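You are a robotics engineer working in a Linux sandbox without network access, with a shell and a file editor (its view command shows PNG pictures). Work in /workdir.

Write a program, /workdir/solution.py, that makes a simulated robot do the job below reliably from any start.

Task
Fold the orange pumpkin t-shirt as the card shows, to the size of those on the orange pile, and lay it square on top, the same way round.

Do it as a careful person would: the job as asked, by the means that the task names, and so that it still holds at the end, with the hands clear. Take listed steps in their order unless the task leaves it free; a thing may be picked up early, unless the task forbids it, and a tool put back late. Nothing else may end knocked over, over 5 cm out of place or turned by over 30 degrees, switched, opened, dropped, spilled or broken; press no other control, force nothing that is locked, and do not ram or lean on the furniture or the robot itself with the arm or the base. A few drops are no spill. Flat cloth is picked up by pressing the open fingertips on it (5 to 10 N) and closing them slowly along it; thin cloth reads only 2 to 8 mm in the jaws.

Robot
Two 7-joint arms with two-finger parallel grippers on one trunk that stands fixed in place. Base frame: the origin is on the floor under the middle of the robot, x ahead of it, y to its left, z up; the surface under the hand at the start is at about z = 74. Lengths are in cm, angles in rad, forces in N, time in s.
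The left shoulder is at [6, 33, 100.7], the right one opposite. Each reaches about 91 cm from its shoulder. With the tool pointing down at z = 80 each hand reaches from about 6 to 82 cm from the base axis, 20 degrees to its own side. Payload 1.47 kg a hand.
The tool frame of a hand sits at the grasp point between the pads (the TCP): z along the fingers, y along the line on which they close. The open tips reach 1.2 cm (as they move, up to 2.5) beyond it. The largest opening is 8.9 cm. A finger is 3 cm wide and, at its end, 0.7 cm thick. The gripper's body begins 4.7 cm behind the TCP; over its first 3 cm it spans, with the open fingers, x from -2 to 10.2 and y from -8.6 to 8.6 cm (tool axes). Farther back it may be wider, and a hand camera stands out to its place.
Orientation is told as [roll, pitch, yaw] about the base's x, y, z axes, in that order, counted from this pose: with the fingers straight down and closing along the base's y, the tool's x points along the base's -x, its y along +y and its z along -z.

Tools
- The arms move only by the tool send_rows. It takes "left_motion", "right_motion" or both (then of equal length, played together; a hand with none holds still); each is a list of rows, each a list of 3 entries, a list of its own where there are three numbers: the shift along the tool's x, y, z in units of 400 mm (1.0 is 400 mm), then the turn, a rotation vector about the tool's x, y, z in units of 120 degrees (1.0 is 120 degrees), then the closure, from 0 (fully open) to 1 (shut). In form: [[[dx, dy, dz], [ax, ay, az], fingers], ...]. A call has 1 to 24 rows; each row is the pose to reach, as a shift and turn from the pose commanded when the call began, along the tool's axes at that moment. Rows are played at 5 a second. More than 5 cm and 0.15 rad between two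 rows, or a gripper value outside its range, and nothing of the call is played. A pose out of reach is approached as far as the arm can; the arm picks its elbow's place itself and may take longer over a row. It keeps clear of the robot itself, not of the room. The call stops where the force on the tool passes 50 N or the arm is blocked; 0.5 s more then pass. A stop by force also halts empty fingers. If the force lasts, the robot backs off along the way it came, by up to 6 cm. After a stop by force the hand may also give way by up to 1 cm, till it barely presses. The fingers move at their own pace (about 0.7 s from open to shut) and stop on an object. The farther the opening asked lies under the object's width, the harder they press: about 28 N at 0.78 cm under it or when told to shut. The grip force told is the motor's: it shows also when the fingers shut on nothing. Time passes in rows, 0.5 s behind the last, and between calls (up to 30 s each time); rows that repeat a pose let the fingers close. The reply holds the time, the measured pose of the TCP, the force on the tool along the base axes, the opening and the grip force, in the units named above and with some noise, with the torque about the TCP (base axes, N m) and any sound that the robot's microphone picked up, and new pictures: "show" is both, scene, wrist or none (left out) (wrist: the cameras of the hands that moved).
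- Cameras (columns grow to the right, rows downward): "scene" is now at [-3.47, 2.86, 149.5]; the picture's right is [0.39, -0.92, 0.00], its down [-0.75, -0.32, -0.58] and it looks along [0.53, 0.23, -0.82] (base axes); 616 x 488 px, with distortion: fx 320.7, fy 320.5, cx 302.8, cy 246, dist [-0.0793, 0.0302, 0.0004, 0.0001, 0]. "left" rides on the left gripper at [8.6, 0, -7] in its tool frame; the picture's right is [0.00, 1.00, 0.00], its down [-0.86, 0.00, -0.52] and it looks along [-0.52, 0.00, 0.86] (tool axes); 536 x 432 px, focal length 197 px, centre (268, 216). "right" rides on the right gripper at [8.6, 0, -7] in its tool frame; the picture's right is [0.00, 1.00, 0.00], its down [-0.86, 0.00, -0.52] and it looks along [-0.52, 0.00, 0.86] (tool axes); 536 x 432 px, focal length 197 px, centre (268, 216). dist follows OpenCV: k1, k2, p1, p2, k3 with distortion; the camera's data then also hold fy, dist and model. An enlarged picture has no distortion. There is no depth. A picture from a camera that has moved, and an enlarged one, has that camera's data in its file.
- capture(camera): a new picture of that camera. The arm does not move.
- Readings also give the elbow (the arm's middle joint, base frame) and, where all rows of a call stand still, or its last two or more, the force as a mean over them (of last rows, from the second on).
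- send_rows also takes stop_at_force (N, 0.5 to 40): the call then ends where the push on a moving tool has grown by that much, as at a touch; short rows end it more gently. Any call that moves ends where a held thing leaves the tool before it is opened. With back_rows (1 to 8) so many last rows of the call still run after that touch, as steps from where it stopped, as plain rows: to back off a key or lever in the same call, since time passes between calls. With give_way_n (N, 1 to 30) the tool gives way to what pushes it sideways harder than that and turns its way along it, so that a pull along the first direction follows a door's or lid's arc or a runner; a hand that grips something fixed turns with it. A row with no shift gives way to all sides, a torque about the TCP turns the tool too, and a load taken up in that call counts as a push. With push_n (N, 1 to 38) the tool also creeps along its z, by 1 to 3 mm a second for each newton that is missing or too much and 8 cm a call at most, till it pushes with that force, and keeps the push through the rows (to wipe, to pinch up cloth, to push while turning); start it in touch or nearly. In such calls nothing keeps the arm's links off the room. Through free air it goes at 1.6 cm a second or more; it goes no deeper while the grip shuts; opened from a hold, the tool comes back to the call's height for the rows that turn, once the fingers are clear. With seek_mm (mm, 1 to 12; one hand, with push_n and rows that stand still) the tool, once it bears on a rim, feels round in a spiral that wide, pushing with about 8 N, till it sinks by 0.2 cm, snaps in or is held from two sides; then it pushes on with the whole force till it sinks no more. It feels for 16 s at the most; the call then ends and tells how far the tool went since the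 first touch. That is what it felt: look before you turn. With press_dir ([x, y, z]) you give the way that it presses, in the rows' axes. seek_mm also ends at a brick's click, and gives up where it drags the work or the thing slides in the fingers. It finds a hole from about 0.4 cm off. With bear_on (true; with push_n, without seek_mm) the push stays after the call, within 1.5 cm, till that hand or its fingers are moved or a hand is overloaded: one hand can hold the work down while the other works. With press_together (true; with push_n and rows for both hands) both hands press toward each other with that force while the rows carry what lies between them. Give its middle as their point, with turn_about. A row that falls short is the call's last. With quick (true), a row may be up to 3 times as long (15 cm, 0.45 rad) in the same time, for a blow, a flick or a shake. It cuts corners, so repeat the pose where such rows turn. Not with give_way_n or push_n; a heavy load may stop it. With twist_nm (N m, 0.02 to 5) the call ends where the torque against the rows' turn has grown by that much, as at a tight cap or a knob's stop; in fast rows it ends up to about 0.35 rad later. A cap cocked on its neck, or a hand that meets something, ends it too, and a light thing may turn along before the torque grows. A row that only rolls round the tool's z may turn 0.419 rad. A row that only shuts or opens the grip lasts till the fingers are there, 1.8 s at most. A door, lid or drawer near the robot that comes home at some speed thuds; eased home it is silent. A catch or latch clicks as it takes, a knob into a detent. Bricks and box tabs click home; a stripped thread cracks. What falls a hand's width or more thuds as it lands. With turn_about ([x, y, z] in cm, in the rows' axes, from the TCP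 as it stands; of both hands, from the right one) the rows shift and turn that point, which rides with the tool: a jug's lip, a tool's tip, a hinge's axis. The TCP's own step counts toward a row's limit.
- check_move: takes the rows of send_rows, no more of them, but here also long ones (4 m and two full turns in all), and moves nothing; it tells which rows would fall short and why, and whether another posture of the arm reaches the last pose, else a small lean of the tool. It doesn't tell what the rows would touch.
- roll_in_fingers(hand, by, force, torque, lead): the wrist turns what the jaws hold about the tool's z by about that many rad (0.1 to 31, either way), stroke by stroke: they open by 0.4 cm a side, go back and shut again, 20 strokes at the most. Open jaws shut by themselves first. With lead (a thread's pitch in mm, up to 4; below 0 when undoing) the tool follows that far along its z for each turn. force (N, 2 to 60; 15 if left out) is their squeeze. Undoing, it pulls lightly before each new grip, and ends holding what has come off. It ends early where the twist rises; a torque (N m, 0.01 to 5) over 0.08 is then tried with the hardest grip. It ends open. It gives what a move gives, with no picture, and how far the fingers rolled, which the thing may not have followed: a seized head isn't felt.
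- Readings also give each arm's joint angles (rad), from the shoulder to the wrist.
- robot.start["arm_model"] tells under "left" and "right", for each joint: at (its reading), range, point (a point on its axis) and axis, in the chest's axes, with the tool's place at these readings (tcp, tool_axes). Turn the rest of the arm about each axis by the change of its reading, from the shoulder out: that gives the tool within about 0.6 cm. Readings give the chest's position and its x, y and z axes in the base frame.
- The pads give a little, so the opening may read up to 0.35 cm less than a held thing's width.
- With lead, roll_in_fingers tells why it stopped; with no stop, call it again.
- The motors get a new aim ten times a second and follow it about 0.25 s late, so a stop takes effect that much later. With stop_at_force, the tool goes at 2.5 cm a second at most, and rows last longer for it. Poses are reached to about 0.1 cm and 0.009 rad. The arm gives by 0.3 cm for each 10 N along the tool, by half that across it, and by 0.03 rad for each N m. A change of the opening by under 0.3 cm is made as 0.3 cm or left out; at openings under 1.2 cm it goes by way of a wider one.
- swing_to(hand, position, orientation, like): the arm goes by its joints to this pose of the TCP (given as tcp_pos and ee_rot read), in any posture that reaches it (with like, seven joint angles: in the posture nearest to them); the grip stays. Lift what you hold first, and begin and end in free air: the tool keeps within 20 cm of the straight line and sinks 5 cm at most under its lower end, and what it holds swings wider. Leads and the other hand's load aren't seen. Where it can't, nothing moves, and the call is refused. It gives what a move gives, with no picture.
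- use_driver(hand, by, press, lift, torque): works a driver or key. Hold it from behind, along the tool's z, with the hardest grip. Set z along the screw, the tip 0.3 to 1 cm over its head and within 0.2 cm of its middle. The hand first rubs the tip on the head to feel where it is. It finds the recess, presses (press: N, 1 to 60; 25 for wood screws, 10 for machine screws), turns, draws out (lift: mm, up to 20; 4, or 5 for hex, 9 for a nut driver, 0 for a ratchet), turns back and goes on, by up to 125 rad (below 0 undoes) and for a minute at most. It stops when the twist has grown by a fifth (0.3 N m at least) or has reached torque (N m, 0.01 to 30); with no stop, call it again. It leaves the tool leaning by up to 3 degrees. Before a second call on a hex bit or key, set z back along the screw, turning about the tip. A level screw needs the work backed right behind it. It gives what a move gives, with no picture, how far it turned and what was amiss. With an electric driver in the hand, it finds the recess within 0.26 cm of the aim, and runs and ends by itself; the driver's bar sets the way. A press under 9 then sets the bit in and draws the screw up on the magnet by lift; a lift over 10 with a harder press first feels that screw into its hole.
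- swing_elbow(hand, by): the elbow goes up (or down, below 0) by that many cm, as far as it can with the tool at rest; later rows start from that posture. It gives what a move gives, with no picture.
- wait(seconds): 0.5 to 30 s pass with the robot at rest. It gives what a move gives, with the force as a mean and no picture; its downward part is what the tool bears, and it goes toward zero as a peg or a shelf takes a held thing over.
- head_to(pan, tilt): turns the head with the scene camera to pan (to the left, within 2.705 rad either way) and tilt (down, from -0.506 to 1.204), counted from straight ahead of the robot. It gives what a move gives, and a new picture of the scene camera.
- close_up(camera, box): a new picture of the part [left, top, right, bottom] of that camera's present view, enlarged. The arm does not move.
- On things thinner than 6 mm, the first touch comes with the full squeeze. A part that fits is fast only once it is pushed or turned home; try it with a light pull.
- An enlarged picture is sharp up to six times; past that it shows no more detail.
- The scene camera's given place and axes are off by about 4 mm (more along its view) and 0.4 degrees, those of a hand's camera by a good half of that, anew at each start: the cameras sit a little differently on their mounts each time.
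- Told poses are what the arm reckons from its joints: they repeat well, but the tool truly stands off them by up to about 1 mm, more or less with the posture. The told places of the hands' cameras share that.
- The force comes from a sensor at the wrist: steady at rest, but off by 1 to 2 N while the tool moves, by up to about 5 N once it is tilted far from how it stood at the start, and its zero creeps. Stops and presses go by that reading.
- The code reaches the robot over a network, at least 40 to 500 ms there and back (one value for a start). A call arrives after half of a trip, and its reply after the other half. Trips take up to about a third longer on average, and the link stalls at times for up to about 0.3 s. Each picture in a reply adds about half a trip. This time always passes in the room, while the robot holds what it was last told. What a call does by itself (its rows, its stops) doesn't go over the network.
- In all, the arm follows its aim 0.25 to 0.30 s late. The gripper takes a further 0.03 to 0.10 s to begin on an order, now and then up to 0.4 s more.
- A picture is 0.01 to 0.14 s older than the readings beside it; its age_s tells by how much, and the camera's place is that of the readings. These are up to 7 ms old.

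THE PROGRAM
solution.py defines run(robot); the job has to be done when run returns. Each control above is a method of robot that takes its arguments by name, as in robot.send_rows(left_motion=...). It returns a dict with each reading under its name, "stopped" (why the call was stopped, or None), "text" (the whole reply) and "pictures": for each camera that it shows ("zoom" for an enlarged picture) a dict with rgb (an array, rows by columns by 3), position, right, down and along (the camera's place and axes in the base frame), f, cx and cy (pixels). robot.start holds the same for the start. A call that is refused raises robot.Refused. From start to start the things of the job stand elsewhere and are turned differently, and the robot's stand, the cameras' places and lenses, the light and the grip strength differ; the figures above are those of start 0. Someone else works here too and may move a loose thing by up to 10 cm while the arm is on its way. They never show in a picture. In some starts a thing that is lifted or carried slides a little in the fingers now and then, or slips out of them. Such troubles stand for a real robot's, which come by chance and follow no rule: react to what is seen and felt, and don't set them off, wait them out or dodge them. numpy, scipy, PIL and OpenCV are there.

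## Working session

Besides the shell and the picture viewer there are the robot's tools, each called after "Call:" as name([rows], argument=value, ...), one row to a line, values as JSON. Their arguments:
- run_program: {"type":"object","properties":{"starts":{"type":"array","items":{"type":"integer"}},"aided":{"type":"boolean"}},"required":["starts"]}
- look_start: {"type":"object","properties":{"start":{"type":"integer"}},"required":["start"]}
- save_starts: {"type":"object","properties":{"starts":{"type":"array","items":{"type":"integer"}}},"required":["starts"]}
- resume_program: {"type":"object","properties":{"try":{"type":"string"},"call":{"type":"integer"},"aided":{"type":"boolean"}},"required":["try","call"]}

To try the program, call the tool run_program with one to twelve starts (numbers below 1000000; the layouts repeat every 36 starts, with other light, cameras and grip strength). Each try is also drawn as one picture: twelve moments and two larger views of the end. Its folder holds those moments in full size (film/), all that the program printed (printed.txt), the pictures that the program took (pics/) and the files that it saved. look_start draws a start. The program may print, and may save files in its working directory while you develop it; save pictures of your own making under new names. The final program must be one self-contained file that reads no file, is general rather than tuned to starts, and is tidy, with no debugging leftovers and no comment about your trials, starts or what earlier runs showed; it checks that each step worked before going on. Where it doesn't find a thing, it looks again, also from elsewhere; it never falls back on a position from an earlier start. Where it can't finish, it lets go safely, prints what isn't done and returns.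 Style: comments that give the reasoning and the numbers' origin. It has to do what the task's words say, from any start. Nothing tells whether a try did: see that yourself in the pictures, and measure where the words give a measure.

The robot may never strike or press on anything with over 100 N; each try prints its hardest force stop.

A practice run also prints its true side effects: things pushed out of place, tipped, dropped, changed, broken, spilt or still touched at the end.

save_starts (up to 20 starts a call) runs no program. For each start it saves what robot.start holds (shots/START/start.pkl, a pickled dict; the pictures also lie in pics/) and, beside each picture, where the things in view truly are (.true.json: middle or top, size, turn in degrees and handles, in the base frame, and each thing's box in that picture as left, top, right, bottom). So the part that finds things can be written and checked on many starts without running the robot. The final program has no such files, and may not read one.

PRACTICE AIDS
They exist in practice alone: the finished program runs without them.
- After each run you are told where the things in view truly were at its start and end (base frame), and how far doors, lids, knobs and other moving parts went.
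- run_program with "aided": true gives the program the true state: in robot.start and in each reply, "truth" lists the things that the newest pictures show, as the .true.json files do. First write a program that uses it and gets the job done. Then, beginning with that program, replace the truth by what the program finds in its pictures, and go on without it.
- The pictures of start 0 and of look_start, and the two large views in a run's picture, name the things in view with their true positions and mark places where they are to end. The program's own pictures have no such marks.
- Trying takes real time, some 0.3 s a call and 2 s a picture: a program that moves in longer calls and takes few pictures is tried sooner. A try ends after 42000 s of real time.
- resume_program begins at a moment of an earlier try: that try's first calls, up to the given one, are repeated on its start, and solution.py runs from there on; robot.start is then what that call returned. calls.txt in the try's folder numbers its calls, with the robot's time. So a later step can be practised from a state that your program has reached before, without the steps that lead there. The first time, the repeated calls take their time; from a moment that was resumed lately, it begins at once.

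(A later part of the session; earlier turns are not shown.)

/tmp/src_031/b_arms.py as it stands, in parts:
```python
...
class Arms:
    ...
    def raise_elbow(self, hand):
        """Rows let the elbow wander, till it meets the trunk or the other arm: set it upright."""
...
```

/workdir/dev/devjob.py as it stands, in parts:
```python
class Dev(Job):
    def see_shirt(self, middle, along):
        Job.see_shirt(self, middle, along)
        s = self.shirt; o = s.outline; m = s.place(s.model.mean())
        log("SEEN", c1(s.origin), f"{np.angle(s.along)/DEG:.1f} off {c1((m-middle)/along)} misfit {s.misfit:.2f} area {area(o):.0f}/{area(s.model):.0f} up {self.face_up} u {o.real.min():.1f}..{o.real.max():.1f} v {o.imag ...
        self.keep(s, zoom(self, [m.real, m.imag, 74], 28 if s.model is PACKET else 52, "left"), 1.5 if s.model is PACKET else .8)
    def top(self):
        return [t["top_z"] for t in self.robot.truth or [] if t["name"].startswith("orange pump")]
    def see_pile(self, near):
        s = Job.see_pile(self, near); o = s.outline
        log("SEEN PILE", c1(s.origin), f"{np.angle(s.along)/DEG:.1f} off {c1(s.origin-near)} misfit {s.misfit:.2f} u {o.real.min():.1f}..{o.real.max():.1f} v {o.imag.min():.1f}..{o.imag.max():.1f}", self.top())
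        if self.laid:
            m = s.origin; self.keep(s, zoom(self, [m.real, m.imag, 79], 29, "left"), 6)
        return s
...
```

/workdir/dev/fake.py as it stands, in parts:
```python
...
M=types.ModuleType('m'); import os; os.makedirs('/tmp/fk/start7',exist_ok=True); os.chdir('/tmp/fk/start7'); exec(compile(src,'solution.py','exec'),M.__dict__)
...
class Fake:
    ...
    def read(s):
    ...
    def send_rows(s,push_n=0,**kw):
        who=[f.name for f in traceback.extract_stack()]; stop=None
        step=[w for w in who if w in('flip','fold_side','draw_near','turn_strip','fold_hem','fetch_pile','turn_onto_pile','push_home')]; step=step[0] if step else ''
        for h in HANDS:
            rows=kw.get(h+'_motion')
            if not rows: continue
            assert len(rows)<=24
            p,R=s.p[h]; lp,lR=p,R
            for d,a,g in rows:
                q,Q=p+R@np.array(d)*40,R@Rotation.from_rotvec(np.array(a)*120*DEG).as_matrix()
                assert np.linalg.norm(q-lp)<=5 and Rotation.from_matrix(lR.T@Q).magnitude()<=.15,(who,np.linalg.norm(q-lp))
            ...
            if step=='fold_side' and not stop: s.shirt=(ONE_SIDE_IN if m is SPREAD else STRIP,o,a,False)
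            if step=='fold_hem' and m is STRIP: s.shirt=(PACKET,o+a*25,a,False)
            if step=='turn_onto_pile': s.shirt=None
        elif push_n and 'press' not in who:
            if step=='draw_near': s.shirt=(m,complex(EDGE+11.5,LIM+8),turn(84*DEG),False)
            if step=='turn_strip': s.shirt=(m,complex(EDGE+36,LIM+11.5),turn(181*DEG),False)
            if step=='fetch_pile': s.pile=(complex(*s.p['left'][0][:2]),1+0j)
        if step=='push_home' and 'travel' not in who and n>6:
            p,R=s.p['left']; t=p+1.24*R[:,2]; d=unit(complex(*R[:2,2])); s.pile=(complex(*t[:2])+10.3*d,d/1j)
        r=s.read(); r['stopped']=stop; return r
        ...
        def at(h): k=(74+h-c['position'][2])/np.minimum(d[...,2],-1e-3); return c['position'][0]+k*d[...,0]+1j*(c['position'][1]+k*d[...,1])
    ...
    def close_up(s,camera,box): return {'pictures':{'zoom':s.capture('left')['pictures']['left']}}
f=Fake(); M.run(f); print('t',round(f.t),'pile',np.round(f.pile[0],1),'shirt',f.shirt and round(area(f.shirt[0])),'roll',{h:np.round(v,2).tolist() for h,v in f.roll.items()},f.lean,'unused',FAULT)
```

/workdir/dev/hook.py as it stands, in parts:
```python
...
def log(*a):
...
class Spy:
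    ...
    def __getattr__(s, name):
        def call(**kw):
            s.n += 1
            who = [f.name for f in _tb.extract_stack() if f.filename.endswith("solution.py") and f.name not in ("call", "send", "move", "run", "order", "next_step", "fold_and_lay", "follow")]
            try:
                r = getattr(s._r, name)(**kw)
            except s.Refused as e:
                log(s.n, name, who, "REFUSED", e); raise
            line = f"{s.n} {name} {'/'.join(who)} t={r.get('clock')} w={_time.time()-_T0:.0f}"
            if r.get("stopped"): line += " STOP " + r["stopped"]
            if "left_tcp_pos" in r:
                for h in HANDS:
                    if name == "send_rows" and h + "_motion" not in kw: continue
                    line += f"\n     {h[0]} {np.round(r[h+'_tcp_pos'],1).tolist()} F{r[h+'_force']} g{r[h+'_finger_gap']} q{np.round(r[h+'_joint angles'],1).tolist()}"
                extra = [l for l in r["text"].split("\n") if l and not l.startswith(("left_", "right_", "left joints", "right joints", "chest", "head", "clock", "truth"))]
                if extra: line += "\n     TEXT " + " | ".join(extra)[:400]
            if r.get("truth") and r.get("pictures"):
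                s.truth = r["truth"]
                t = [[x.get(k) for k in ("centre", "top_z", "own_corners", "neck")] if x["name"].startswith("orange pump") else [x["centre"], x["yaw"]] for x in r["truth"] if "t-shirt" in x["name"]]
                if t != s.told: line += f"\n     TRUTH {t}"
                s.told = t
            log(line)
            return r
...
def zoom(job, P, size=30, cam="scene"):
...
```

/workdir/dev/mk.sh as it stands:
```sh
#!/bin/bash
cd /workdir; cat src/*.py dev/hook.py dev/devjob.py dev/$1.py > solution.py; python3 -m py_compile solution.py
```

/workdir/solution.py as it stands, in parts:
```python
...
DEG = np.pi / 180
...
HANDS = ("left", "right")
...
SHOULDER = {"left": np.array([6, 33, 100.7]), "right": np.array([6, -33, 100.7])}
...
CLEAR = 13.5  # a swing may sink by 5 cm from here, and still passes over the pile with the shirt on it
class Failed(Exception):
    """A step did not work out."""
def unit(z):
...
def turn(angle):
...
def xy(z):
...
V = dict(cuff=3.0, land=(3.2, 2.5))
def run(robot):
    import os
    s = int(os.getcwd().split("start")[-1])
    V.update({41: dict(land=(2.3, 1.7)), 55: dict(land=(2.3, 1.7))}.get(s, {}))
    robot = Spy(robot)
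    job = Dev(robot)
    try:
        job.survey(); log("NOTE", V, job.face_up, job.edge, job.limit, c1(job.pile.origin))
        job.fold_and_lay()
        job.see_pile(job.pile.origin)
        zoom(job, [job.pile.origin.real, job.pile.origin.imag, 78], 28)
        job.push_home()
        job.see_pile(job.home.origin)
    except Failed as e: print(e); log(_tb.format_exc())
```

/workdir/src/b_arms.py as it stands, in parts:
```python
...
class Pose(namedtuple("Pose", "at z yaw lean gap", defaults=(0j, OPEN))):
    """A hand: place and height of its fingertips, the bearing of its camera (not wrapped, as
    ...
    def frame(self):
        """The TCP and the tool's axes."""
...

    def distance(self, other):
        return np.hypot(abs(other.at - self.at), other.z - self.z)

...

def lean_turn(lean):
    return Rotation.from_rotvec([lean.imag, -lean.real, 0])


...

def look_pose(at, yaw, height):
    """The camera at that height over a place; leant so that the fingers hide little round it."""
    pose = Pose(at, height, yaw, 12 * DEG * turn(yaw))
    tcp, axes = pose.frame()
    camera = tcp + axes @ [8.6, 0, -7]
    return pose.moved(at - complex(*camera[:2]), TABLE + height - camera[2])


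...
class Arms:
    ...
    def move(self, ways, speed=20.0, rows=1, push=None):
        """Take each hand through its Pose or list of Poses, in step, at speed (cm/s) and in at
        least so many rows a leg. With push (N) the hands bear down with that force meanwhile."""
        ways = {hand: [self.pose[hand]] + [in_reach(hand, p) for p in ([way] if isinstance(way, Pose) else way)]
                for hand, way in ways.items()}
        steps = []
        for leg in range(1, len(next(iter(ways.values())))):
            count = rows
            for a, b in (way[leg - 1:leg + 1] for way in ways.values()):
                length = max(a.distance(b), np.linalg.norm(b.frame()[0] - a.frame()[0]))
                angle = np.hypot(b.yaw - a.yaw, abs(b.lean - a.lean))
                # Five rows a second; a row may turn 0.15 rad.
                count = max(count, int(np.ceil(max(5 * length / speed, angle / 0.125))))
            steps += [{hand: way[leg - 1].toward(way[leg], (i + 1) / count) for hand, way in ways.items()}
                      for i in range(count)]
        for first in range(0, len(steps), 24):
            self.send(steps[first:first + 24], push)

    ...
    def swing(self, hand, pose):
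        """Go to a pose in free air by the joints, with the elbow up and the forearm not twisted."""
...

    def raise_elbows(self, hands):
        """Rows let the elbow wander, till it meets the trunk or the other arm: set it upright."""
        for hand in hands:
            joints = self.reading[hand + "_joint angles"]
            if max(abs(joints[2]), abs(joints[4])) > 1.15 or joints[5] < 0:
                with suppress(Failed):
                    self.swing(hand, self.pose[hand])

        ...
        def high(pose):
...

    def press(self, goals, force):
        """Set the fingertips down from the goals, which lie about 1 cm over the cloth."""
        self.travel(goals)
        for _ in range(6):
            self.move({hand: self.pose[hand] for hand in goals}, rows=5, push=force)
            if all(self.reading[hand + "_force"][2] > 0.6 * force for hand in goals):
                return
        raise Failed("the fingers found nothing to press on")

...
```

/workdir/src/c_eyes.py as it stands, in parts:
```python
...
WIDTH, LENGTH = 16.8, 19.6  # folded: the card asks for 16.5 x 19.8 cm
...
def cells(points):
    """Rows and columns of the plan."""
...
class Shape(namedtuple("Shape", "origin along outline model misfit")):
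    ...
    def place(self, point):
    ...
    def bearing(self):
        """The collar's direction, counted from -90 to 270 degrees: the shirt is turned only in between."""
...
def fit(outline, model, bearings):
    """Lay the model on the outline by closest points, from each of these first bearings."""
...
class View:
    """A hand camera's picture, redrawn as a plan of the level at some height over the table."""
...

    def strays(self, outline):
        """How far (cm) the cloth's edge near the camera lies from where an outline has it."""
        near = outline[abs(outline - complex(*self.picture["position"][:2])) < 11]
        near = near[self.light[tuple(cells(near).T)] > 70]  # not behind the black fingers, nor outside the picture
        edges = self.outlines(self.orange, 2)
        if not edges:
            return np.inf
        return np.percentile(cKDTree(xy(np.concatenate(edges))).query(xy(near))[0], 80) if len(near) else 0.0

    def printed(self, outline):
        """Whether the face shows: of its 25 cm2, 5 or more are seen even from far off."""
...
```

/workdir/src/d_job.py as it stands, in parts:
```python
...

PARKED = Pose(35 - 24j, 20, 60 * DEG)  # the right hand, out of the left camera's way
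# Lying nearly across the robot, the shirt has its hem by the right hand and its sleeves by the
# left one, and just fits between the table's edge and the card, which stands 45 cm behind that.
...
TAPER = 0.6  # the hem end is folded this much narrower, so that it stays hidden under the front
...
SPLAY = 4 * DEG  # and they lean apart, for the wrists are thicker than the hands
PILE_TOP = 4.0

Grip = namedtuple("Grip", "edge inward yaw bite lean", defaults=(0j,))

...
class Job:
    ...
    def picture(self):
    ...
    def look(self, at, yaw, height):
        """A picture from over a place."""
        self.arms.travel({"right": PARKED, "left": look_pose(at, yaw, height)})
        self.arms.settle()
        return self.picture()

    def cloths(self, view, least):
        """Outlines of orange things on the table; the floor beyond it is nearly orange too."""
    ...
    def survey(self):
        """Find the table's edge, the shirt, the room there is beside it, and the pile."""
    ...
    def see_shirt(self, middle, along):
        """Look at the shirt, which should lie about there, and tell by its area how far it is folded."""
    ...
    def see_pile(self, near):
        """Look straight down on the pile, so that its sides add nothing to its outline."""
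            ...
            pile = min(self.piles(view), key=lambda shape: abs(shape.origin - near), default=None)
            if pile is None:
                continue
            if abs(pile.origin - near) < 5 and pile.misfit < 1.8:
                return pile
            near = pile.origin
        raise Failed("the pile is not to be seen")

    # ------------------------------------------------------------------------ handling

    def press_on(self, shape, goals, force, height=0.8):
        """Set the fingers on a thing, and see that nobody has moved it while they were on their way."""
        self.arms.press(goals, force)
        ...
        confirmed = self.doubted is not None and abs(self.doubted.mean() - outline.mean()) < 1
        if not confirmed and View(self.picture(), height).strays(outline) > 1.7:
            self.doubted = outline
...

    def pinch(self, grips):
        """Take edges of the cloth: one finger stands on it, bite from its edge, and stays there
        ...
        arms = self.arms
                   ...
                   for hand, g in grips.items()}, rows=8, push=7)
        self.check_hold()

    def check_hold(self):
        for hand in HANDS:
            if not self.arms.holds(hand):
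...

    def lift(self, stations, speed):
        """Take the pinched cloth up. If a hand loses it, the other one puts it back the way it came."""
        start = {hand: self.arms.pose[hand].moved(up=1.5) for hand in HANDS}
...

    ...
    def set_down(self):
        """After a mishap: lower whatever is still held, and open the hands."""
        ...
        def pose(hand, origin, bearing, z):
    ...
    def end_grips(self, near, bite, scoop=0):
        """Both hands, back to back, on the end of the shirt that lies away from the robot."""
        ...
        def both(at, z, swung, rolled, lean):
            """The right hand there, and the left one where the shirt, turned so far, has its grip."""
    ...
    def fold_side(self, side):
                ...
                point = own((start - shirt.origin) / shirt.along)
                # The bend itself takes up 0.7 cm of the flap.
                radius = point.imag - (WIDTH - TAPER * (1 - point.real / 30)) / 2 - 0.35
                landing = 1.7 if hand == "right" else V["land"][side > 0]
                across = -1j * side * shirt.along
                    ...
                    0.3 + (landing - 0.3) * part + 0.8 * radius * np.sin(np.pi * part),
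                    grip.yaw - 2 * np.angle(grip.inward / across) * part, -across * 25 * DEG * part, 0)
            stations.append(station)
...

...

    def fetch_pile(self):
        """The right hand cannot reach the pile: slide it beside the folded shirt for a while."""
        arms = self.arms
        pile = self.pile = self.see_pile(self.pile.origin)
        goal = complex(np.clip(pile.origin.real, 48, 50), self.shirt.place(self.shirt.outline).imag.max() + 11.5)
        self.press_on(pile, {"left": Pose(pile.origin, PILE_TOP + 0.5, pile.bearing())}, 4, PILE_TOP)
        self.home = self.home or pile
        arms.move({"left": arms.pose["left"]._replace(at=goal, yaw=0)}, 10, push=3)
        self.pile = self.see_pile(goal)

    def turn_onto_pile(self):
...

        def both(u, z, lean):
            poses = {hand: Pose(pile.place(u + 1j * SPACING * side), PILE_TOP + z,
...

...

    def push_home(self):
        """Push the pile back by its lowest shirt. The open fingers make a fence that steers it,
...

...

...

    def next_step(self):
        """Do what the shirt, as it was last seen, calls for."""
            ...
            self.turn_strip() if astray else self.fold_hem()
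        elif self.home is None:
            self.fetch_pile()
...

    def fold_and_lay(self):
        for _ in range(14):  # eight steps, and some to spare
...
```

View /tmp/a.png

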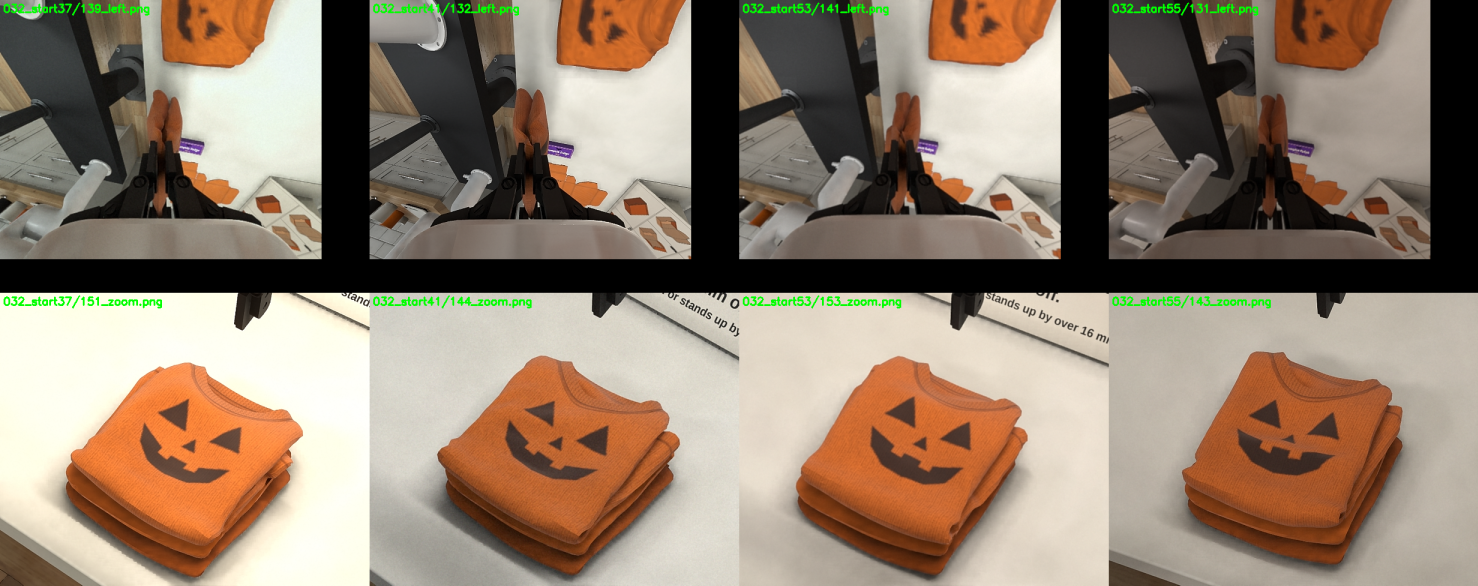

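```bash
cd /workdir && python3 - <<'E'
import re
def sub(f,a,b):
    s=open(f).read(); assert s.count(a)==1,(f,a,s.count(a)); open(f,'w').write(s.replace(a,b))
def between(f,a,b,new):
    s=open(f).read(); i=s.index(a); j=s.index(b,i) if b else len(s); open(f,'w').write(s[:i]+new+s[j:])
B='src/b_arms.py'
sub(B,'''def look_pose(at, yaw, height):''','''def limbs(hand, pose):
    """Centres and radii of balls that fill the hand and, with the elbow upright, the forearm."""
    tcp, axes = pose.frame()
    x, y, _ = axes.T @ (SHOULDER[hand] - tcp)
    wrist = tcp + axes @ [*xy(7.6 * unit(complex(x, y))), -24.7]
    span = np.linalg.norm(wrist - SHOULDER[hand])
    out = (wrist - SHOULDER[hand]) / span
    up = ([0, 0, 1] - out[2] * out) / np.hypot(*out[:2])
    along = min((span ** 2 + 29.8 ** 2 - 35.1 ** 2) / (2 * span), 29.8)  # upper arm and forearm
    elbow = SHOULDER[hand] + along * out + np.sqrt(abs(29.8 ** 2 - along ** 2)) * up
    return (np.vstack([tcp + HAND_BALLS[:, :3] @ axes.T, np.linspace(wrist, elbow, 7)]),
            np.append(HAND_BALLS[:, 3], [5] * 7))


def room_between(poses):
    """The least distance between the two arms."""
    (left, left_radii), (right, right_radii) = (limbs(hand, poses[hand]) for hand in HANDS)
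    return (np.linalg.norm(left[:, None] - right, axis=2) - left_radii[:, None] - right_radii).min()


def look_pose(at, yaw, height):''')
sub(B,'''def lean_turn(lean):''','''PARKED = Pose(35 - 27j, 20, 60 * DEG)  # the right hand, out of the left one's way
# In the tool's axes, with their radii: the fingers' links, the camera, the body up to the wrist.
HAND_BALLS = np.array([[0, 6, -5, 2.6], [0, -6, -5, 2.6], [7.5, 0, -8, 3.3],
                       [0, 0, -10, 5], [0, 0, -17, 5], [0, 0, -24, 5.5]])


def lean_turn(lean):''')
sub(B,'''        for first in range(0, len(steps), 24):
''','''        # With both arms under way, the robot does not keep them apart by itself.
        if min(room_between({**self.pose, **step}) for step in steps) < min(0, room_between(self.pose) - 0.3):
            raise Failed("the arms would meet")
        for first in range(0, len(steps), 24):
''')
between(B,'    def raise_elbows(self','    def press(self','''    def raise_elbow(self, hand):
        """Rows let the elbow wander, till it meets the trunk or the other arm: set it upright."""
        joints = self.reading[hand + "_joint angles"]
        if max(abs(joints[2]), abs(joints[4])) > 1.15 or joints[5] < 0:
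            with suppress(Failed):
                self.swing(hand, self.pose[hand])

    def rise(self):
        """Take the empty hands straight up, clear of everything on the table."""
        low = {hand: pose.high() for hand, pose in self.pose.items() if pose.z < CLEAR - 1}
        if low:
            self.move(low)

    def fly(self, hand, goal):
        """Take one hand through free air; where its posture stops it, by its joints."""
        self.raise_elbow(hand)
        try:
            self.move({hand: goal})
        except Failed as trouble:
            if "force" in str(trouble):
                raise
            self.swing(hand, goal)
        self.raise_elbow(hand)

    def travel(self, goals):
        """Bring the left hand, or both, to their goals. The right one leaves first and comes last,
        straight sideways, so that the left one has the room to itself."""
        aside = -15j
        self.rise()
        if self.pose["right"].distance(PARKED) > 2:
            if self.pose["right"].at.imag > PARKED.at.imag + 10:
                self.move({"right": self.pose["right"].moved(aside)})
            self.fly("right", PARKED)
        self.fly("left", goals["left"].high())
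        if "right" in goals:
            self.fly("right", goals["right"].high().moved(aside))
            self.move({"right": goals["right"].high()}, 12)
        if any(goal.z < CLEAR for goal in goals.values()):
            self.move(goals)

''')
sub(B,'''    def distance(self, other):''','''    def high(self):
        return self._replace(z=max(self.z, CLEAR))

    def distance(self, other):''')
C='src/c_eyes.py'
sub(C,'''    def strays(self, outline):''','''    def pictured(self, points):
        """Those of the points that lie well inside the picture."""
        return points[cv2.erode(self.light, np.ones((9, 9), np.uint8))[tuple(cells(points).T)] > 5]

    def strays(self, outline):''')
D='src/d_job.py'
sub(D,'''PARKED = Pose(35 - 24j, 20, 60 * DEG)  # the right hand, out of the left camera's way
''','')
sub(D,'''{"right": PARKED, "left": look_pose(at, yaw, height)}''','''{"left": look_pose(at, yaw, height)}''')
sub(D,'''    # ------------------------------------------------------------------------ handling
''','''    def keep_pile_in_sight(self):
        """If the pile has been moved, place it anew by what shows of it beside the hanging shirt."""
        pile, view = self.pile, View(self.picture(), PILE_TOP)
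        if view.strays(pile.place(pile.outline)) < MOVED:
            return
        for outline in self.cloths(view, 80):
            back = fit(pile.outline, view.pictured(outline), [1 / pile.along])
            moved = pile._replace(origin=-back.origin / back.along, along=1 / back.along)
            if view.printed(outline) and view.strays(moved.place(moved.outline)) < 1:
                self.pile = moved
                return
        raise Failed("the pile does not lie where it was seen")

    # ------------------------------------------------------------------------ handling
''')
sub(D,'strays(outline) > 1.7:','strays(outline) > MOVED:')
sub(D,'PILE_TOP = 4.0\n','PILE_TOP = 4.0\nMOVED = 1.7  # seen from two places, an edge that has not moved agrees to about 1 cm\n')
sub(D,'''    def lift(self, stations, speed):
        """Take the pinched cloth up. If a hand loses it, the other one puts it back the way it came."""''','''    def lift(self, stations, speed, check=None):
        """Take the pinched cloth up. If a hand loses it or the check fails, put it back the way it came."""''')
sub(D,'''            self.check_hold()
        except Failed:''','''            self.check_hold()
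            if check:
                check()
        except Failed:''')
between(D,'    def fetch_pile(self','        def both(u, z, lean)','''    def beside_shirt(self):
        """Where both hands reach the pile with their fingers leant alike, 3 cm from the folded shirt."""
        return complex(49, self.shirt.place(self.shirt.outline).imag.max() + WIDTH / 2 + 3)

    def fetch_pile(self):
        """The right hand cannot reach the pile: slide it beside the folded shirt for a while."""
        arms, pile = self.arms, self.pile
        self.press_on(pile, {"left": Pose(pile.origin, PILE_TOP + 0.5, pile.bearing())}, 4, PILE_TOP)
        self.home = self.home or pile
        self.pile = pile._replace(origin=self.beside_shirt())
        arms.move({"left": arms.pose["left"]._replace(at=self.pile.origin, yaw=0)}, 10, push=3)

    def turn_onto_pile(self):
        """Lift the folded shirt by its fold till it hangs, and lay it on the pile, collar first."""
        arms, shirt = self.arms, self.shirt
        self.pinch(self.end_grips(-LENGTH / 2, 3.1, 12 * DEG))
        self.lift([{hand: arms.pose[hand].moved(shirt.along * back, z=z) for hand in HANDS}
                   for back, z in ((0.5, 4), (4, 11), (10, 17), (12, 21), (8, PILE_TOP + 21))],
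                  14, self.keep_pile_in_sight)
        pile = self.pile

''')
between(D,'    def push_home(self','    def next_step','''    def check_stack(self):
        """Measure the stack's outline against that of the bare pile, by the card's 15 mm."""
        pile = self.pile
        stack = self.pile = self.see_pile(pile.origin)
        outline, bare = xy((stack.place(stack.outline) - pile.origin) / pile.along), xy(pile.outline)
        over = np.append(outline.max(0) - bare.max(0), bare.min(0) - outline.min(0)).max()
        length, width = np.ptp(outline, axis=0)
        print(f"The stack measures {width:.1f} x {length:.1f} cm; its edges are within {over:.1f} cm of the pile's.")
        if abs(np.angle(stack.along / pile.along)) > 10 * DEG:
            raise Failed("it lies askew")
        if max(over, abs(length - LENGTH), abs(width - WIDTH)) > 1.5:
            raise Failed("its size or its edges are off")

    def push_pile(self, goal, part, skew):
        """Push the pile by its lowest shirt, along that part of a smooth curve to the goal. The open
        fingers make a fence that steers it, as long as it goes the way that the fence faces.
        The top is turned by skew against the lowest shirt; gives the skew that is seen afterwards."""
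        arms, pile = self.arms, self.pile
        third = 1j * abs(goal.origin - pile.origin) / 3 / skew
        a, b, c, d = pile.origin, pile.place(third), goal.place(-third), goal.origin
        t = np.linspace(0, part, 13)
        middles = (1 - t) ** 3 * a + 3 * t * (1 - t) * ((1 - t) * b + t * c) + t ** 3 * d
        ways = unit((1 - t) ** 2 * (b - a) + 2 * t * (1 - t) * (c - b) + t ** 2 * (d - c))

        def fence(i, back=0.0):
            # Leant forward, the fingers touch only with their corners, half way up that shirt.
            return Pose(middles[i] + ways[i] * (0.7j - 10.35 - back), 0.65, np.angle(ways[i]), ways[i] * 16 * DEG)

        arms.travel({"left": fence(0, 4)})
        arms.move({"left": fence(0)}, 5)
        arms.move({"left": [fence(i) for i in range(1, len(t))]}, 9)
        arms.move({"left": fence(-1, 4)}, 10)
        self.pile = self.see_pile(middles[-1])
        return turn(np.clip(np.angle(1j * self.pile.along / ways[-1]), -5 * DEG, 5 * DEG))

    def return_pile(self):
        """Push the pile back to where it stood, with a look on the way."""
        home, skew = self.home, 1
        for _ in range(4):
            pile = self.pile
            way = (home.origin - pile.origin) / pile.along
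            if way.imag < 1.5:
                break
            # The fence loses the pile in bends of under about 17 cm radius.
            aside, angle = way.imag ** 2 / 100, way.imag / 60
            goal = pile._replace(origin=pile.place(np.clip(way.real, -aside, aside) + 1j * way.imag),
                                 along=pile.along * turn(np.clip(np.angle(home.along / pile.along), -angle, angle)))
            try:
                skew = self.push_pile(goal, 0.65 if way.imag > 28 else 1, skew)
            except Failed:
                self.pile = self.see_pile(self.arms.pose["left"].at + 10j)
        if abs(self.pile.origin - home.origin) > 4 or abs(np.angle(self.pile.along / home.along)) > 20 * DEG:
            raise Failed("it has strayed from the fingers")

''')
between(D,'        elif self.home is None:','    def fold_and_lay','''        else:
            self.pile = self.see_pile(self.pile.origin)
            self.fetch_pile() if abs(self.pile.origin - self.beside_shirt()) > 3 else self.turn_onto_pile()

''')
open('src/e_run.py','w').write('''

def run(robot):
    job = Job(robot)
    try:
        job.survey()
        job.fold_and_lay()
        job.check_stack()
    except Failed as trouble:
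        print(f"Not done: the shirt does not lie folded and square on the pile, as {trouble}.")
    try:
        job.set_down()
        if job.home:
            job.return_pile()
        job.arms.rise()
    except Failed as trouble:
        print(f"Not done: the pile is not back in its place with the hands clear, as {trouble}.")
''')
# side fold: development parameters
sub(D,'''                # The bend itself takes up 0.7 cm of the flap.
                radius = point.imag - (WIDTH - TAPER * (1 - point.real / 30)) / 2 - 0.35
''','''                radius = point.imag - WIDTH / 2 - (V["slack"] if hand == "left" else -0.1)
''')
sub(D,'-across * 25 * DEG * part','-across * (V["lean"] if hand == "left" else 25) * DEG * part')
# dev
sub('dev/hook.py',"np.round(r[h+'_joint angles'],1)","np.round(r[h+'_joint angles'],2)")
sub('dev/hook.py','"fold_and_lay", "follow")','"fold_and_lay", "follow", "travel")')
E
cat > dev/t_all.py <<'E'
V = dict(cuff=3.0, land=(2.3, 1.7), slack=1.3, lean=25, watch=False)
VARIANTS = {}
_run = run
def run(robot):
    import os
    global Job
    V.update(VARIANTS.get(int(os.getcwd().split("start")[-1]), {})); log("NOTE", V)
    Job = Dev
    try: _run(Spy(robot))
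    except Exception: log(_tb.format_exc()); raise
    log("NOTE room", {k: round(v, 1) for k, v in ROOM.items() if v < 6})
E
python3 - <<'E'
s=open('/workdir/dev/devjob.py').read()
s=s.replace('Job.see_shirt(self, ','super().see_shirt(').replace('Job.see_pile(self, ','super().see_pile(')
s=s.replace('''    def top(self):''','''    def check_stack(self):
        super().check_stack()
        zoom(self, [self.pile.origin.real, self.pile.origin.imag, 78], 28)
    def let_go(self, away):
        w = V["watch"] and any(f.name == "fold_side" for f in _tb.extract_stack())
        if not w: return super().let_go(away)
        move = self.arms.move
        def watched(*a, **k):
            self.near(); move(*a, **k)
        self.arms.move = watched
        try: super().let_go(away)
        finally: del self.arms.move
        self.near()
    def near(self):
        self.nn = getattr(self, "nn", 0) + 1
        cv2.imwrite(f"n{self.nn:02d}.png", np.asarray(self.picture()["rgb"])[150:330, 128:408, ::-1])
    def top(self):''')
s+='''ROOM = {}
_room = room_between
def room_between(p):
    r = _room(p); k = "/".join(f.name for f in _tb.extract_stack(limit=12) if f.name in ("flip", "fold_side", "draw_near", "turn_strip", "fold_hem", "fetch_pile", "turn_onto_pile", "push_pile", "survey", "look", "travel"))
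    ROOM[k] = min(ROOM.get(k, 99), float(r)); return r
'''
open('/workdir/dev/devjob.py','w').write(s)
s=open('/workdir/dev/fake.py').read()
s=s.replace('push_home','push_pile').replace("complex(*t[:2])+10.3*d","complex(*t[:2])+(10.35-.7j)*d")
s=s.replace("f=Fake(); M.run(f);","f=Fake(); M.run(f); print({k:round(v,1) for k,v in getattr(M,'ROOM',{}).items() if v<6});")
open('/workdir/dev/fake.py','w').write(s)
E
dev/mk.sh t_all; for a in "24.6 -10 41+64j" "34.6 -10 64+68j" "24.6 0 42+76j" "34.6 0 55+76j"; do python3 dev/fake.py solution.py $a; done
python3 - <<'E'
exec(open('/workdir/dev/off.py').read())
# the collisions
def P(t,yaw,lean): 
    p=Pose(complex(*t[:2]),t[2]-74,yaw*DEG,lean*DEG*turn(70*DEG)); d=p.frame()[0]-t; return p.moved(-complex(*d[:2]),-d[2])
for l,r in (([34.2,-4.4,102.9],[42.1,-15.7,94]),([41,-.5,101],[49.6,-10.1,93.6]),([41.5,-4.8,101.5],[48.9,-13.6,93.8])):
    print(room_between({'left':P(np.array(l),42,7),'right':P(np.array(r),36,0)}))
E
```

```text
Looking again, as the arms would meet.
Looking again, as the arms would meet.
Looking again, as the arms would meet.
Looking again, as the arms would meet.
Looking again, as the arms would meet.
Looking again, as the arms would meet.
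Looking again, as the arms would meet.
Looking again, as the arms would meet.
Looking again, as the arms would meet.
Looking again, as the arms would meet.
Looking again, as the arms would meet.
Looking again, as the arms would meet.
Looking again, as the arms would meet.
Looking again, as the arms would meet.
Not done: the shirt does not lie folded and square on the pile, as too many steps have gone wrong.
{'flip/travel': -2.0}
t 187 pile (41+64j) shirt 1279 roll {'left': [0.0, 2.88], 'right': [-2.55, 0.97]} {} unused []
Looking again, as the arms would meet.
Looking again, as the arms would meet.
Looking again, as the arms would meet.
Looking again, as the arms would meet.
Looking again, as the arms would meet.
Looking again, as the arms would meet.
Looking again, as the arms would meet.
Looking again, as the arms would meet.
Looking again, as the arms would meet.
Looking again, as the arms would meet.
Looking again, as the arms would meet.
Looking again, as the arms would meet.
Looking again, as the arms would meet.
Looking again, as the arms would meet.
Not done: the shirt does not lie folded and square on the pile, as too many steps have gone wrong.
{'flip/travel': -5.5}
t 187 pile (64+68j) shirt 1279 roll {'left': [0.0, 2.88], 'right': [-2.55, 0.79]} {} unused []
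Looking again, as the arms would meet.
Looking again, as the arms would meet.
Looking again, as the arms would meet.
Looking again, as the arms would meet.
Looking again, as the arms would meet.
Looking again, as the arms would meet.
Looking again, as the arms would meet.
Looking again, as the arms would meet.
Looking again, as the arms would meet.
Looking again, as the arms would meet.
Looking again, as the arms would meet.
Looking again, as the arms would meet.
Looking again, as the arms would meet.
Looking again, as the arms would meet.
Not done: the shirt does not lie folded and square on the pile, as too many steps have gone wrong.
{'flip/travel': -2.3, 'look/travel': 5.4}
t 190 pile (42+76j) shirt 1279 roll {'left': [0.0, 2.88], 'right': [-2.55, 1.08]} {} unused []
Looking again, as the arms would meet.
Looking again, as the arms would meet.
Looking again, as the arms would meet.
Looking again, as the arms would meet.
Looking again, as the arms would meet.
Looking again, as the arms would meet.
Looking again, as the arms would meet.
Looking again, as the arms would meet.
Looking again, as the arms would meet.
Looking again, as the arms would meet.
Looking again, as the arms would meet.
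Looking again, as the arms would meet.
Looking again, as the arms would meet.
Looking again, as the arms would meet.
Not done: the shirt does not lie folded and square on the pile, as too many steps have gone wrong.
{'flip/travel': -5.2, 'look/travel': 3.5}
t 190 pile (55+76j) shirt 1279 roll {'left': [0.0, 2.88], 'right': [-2.55, 0.92]} {} unused []
0.6677402253058506
-0.6688846763339402
-1.8909421692065664
```

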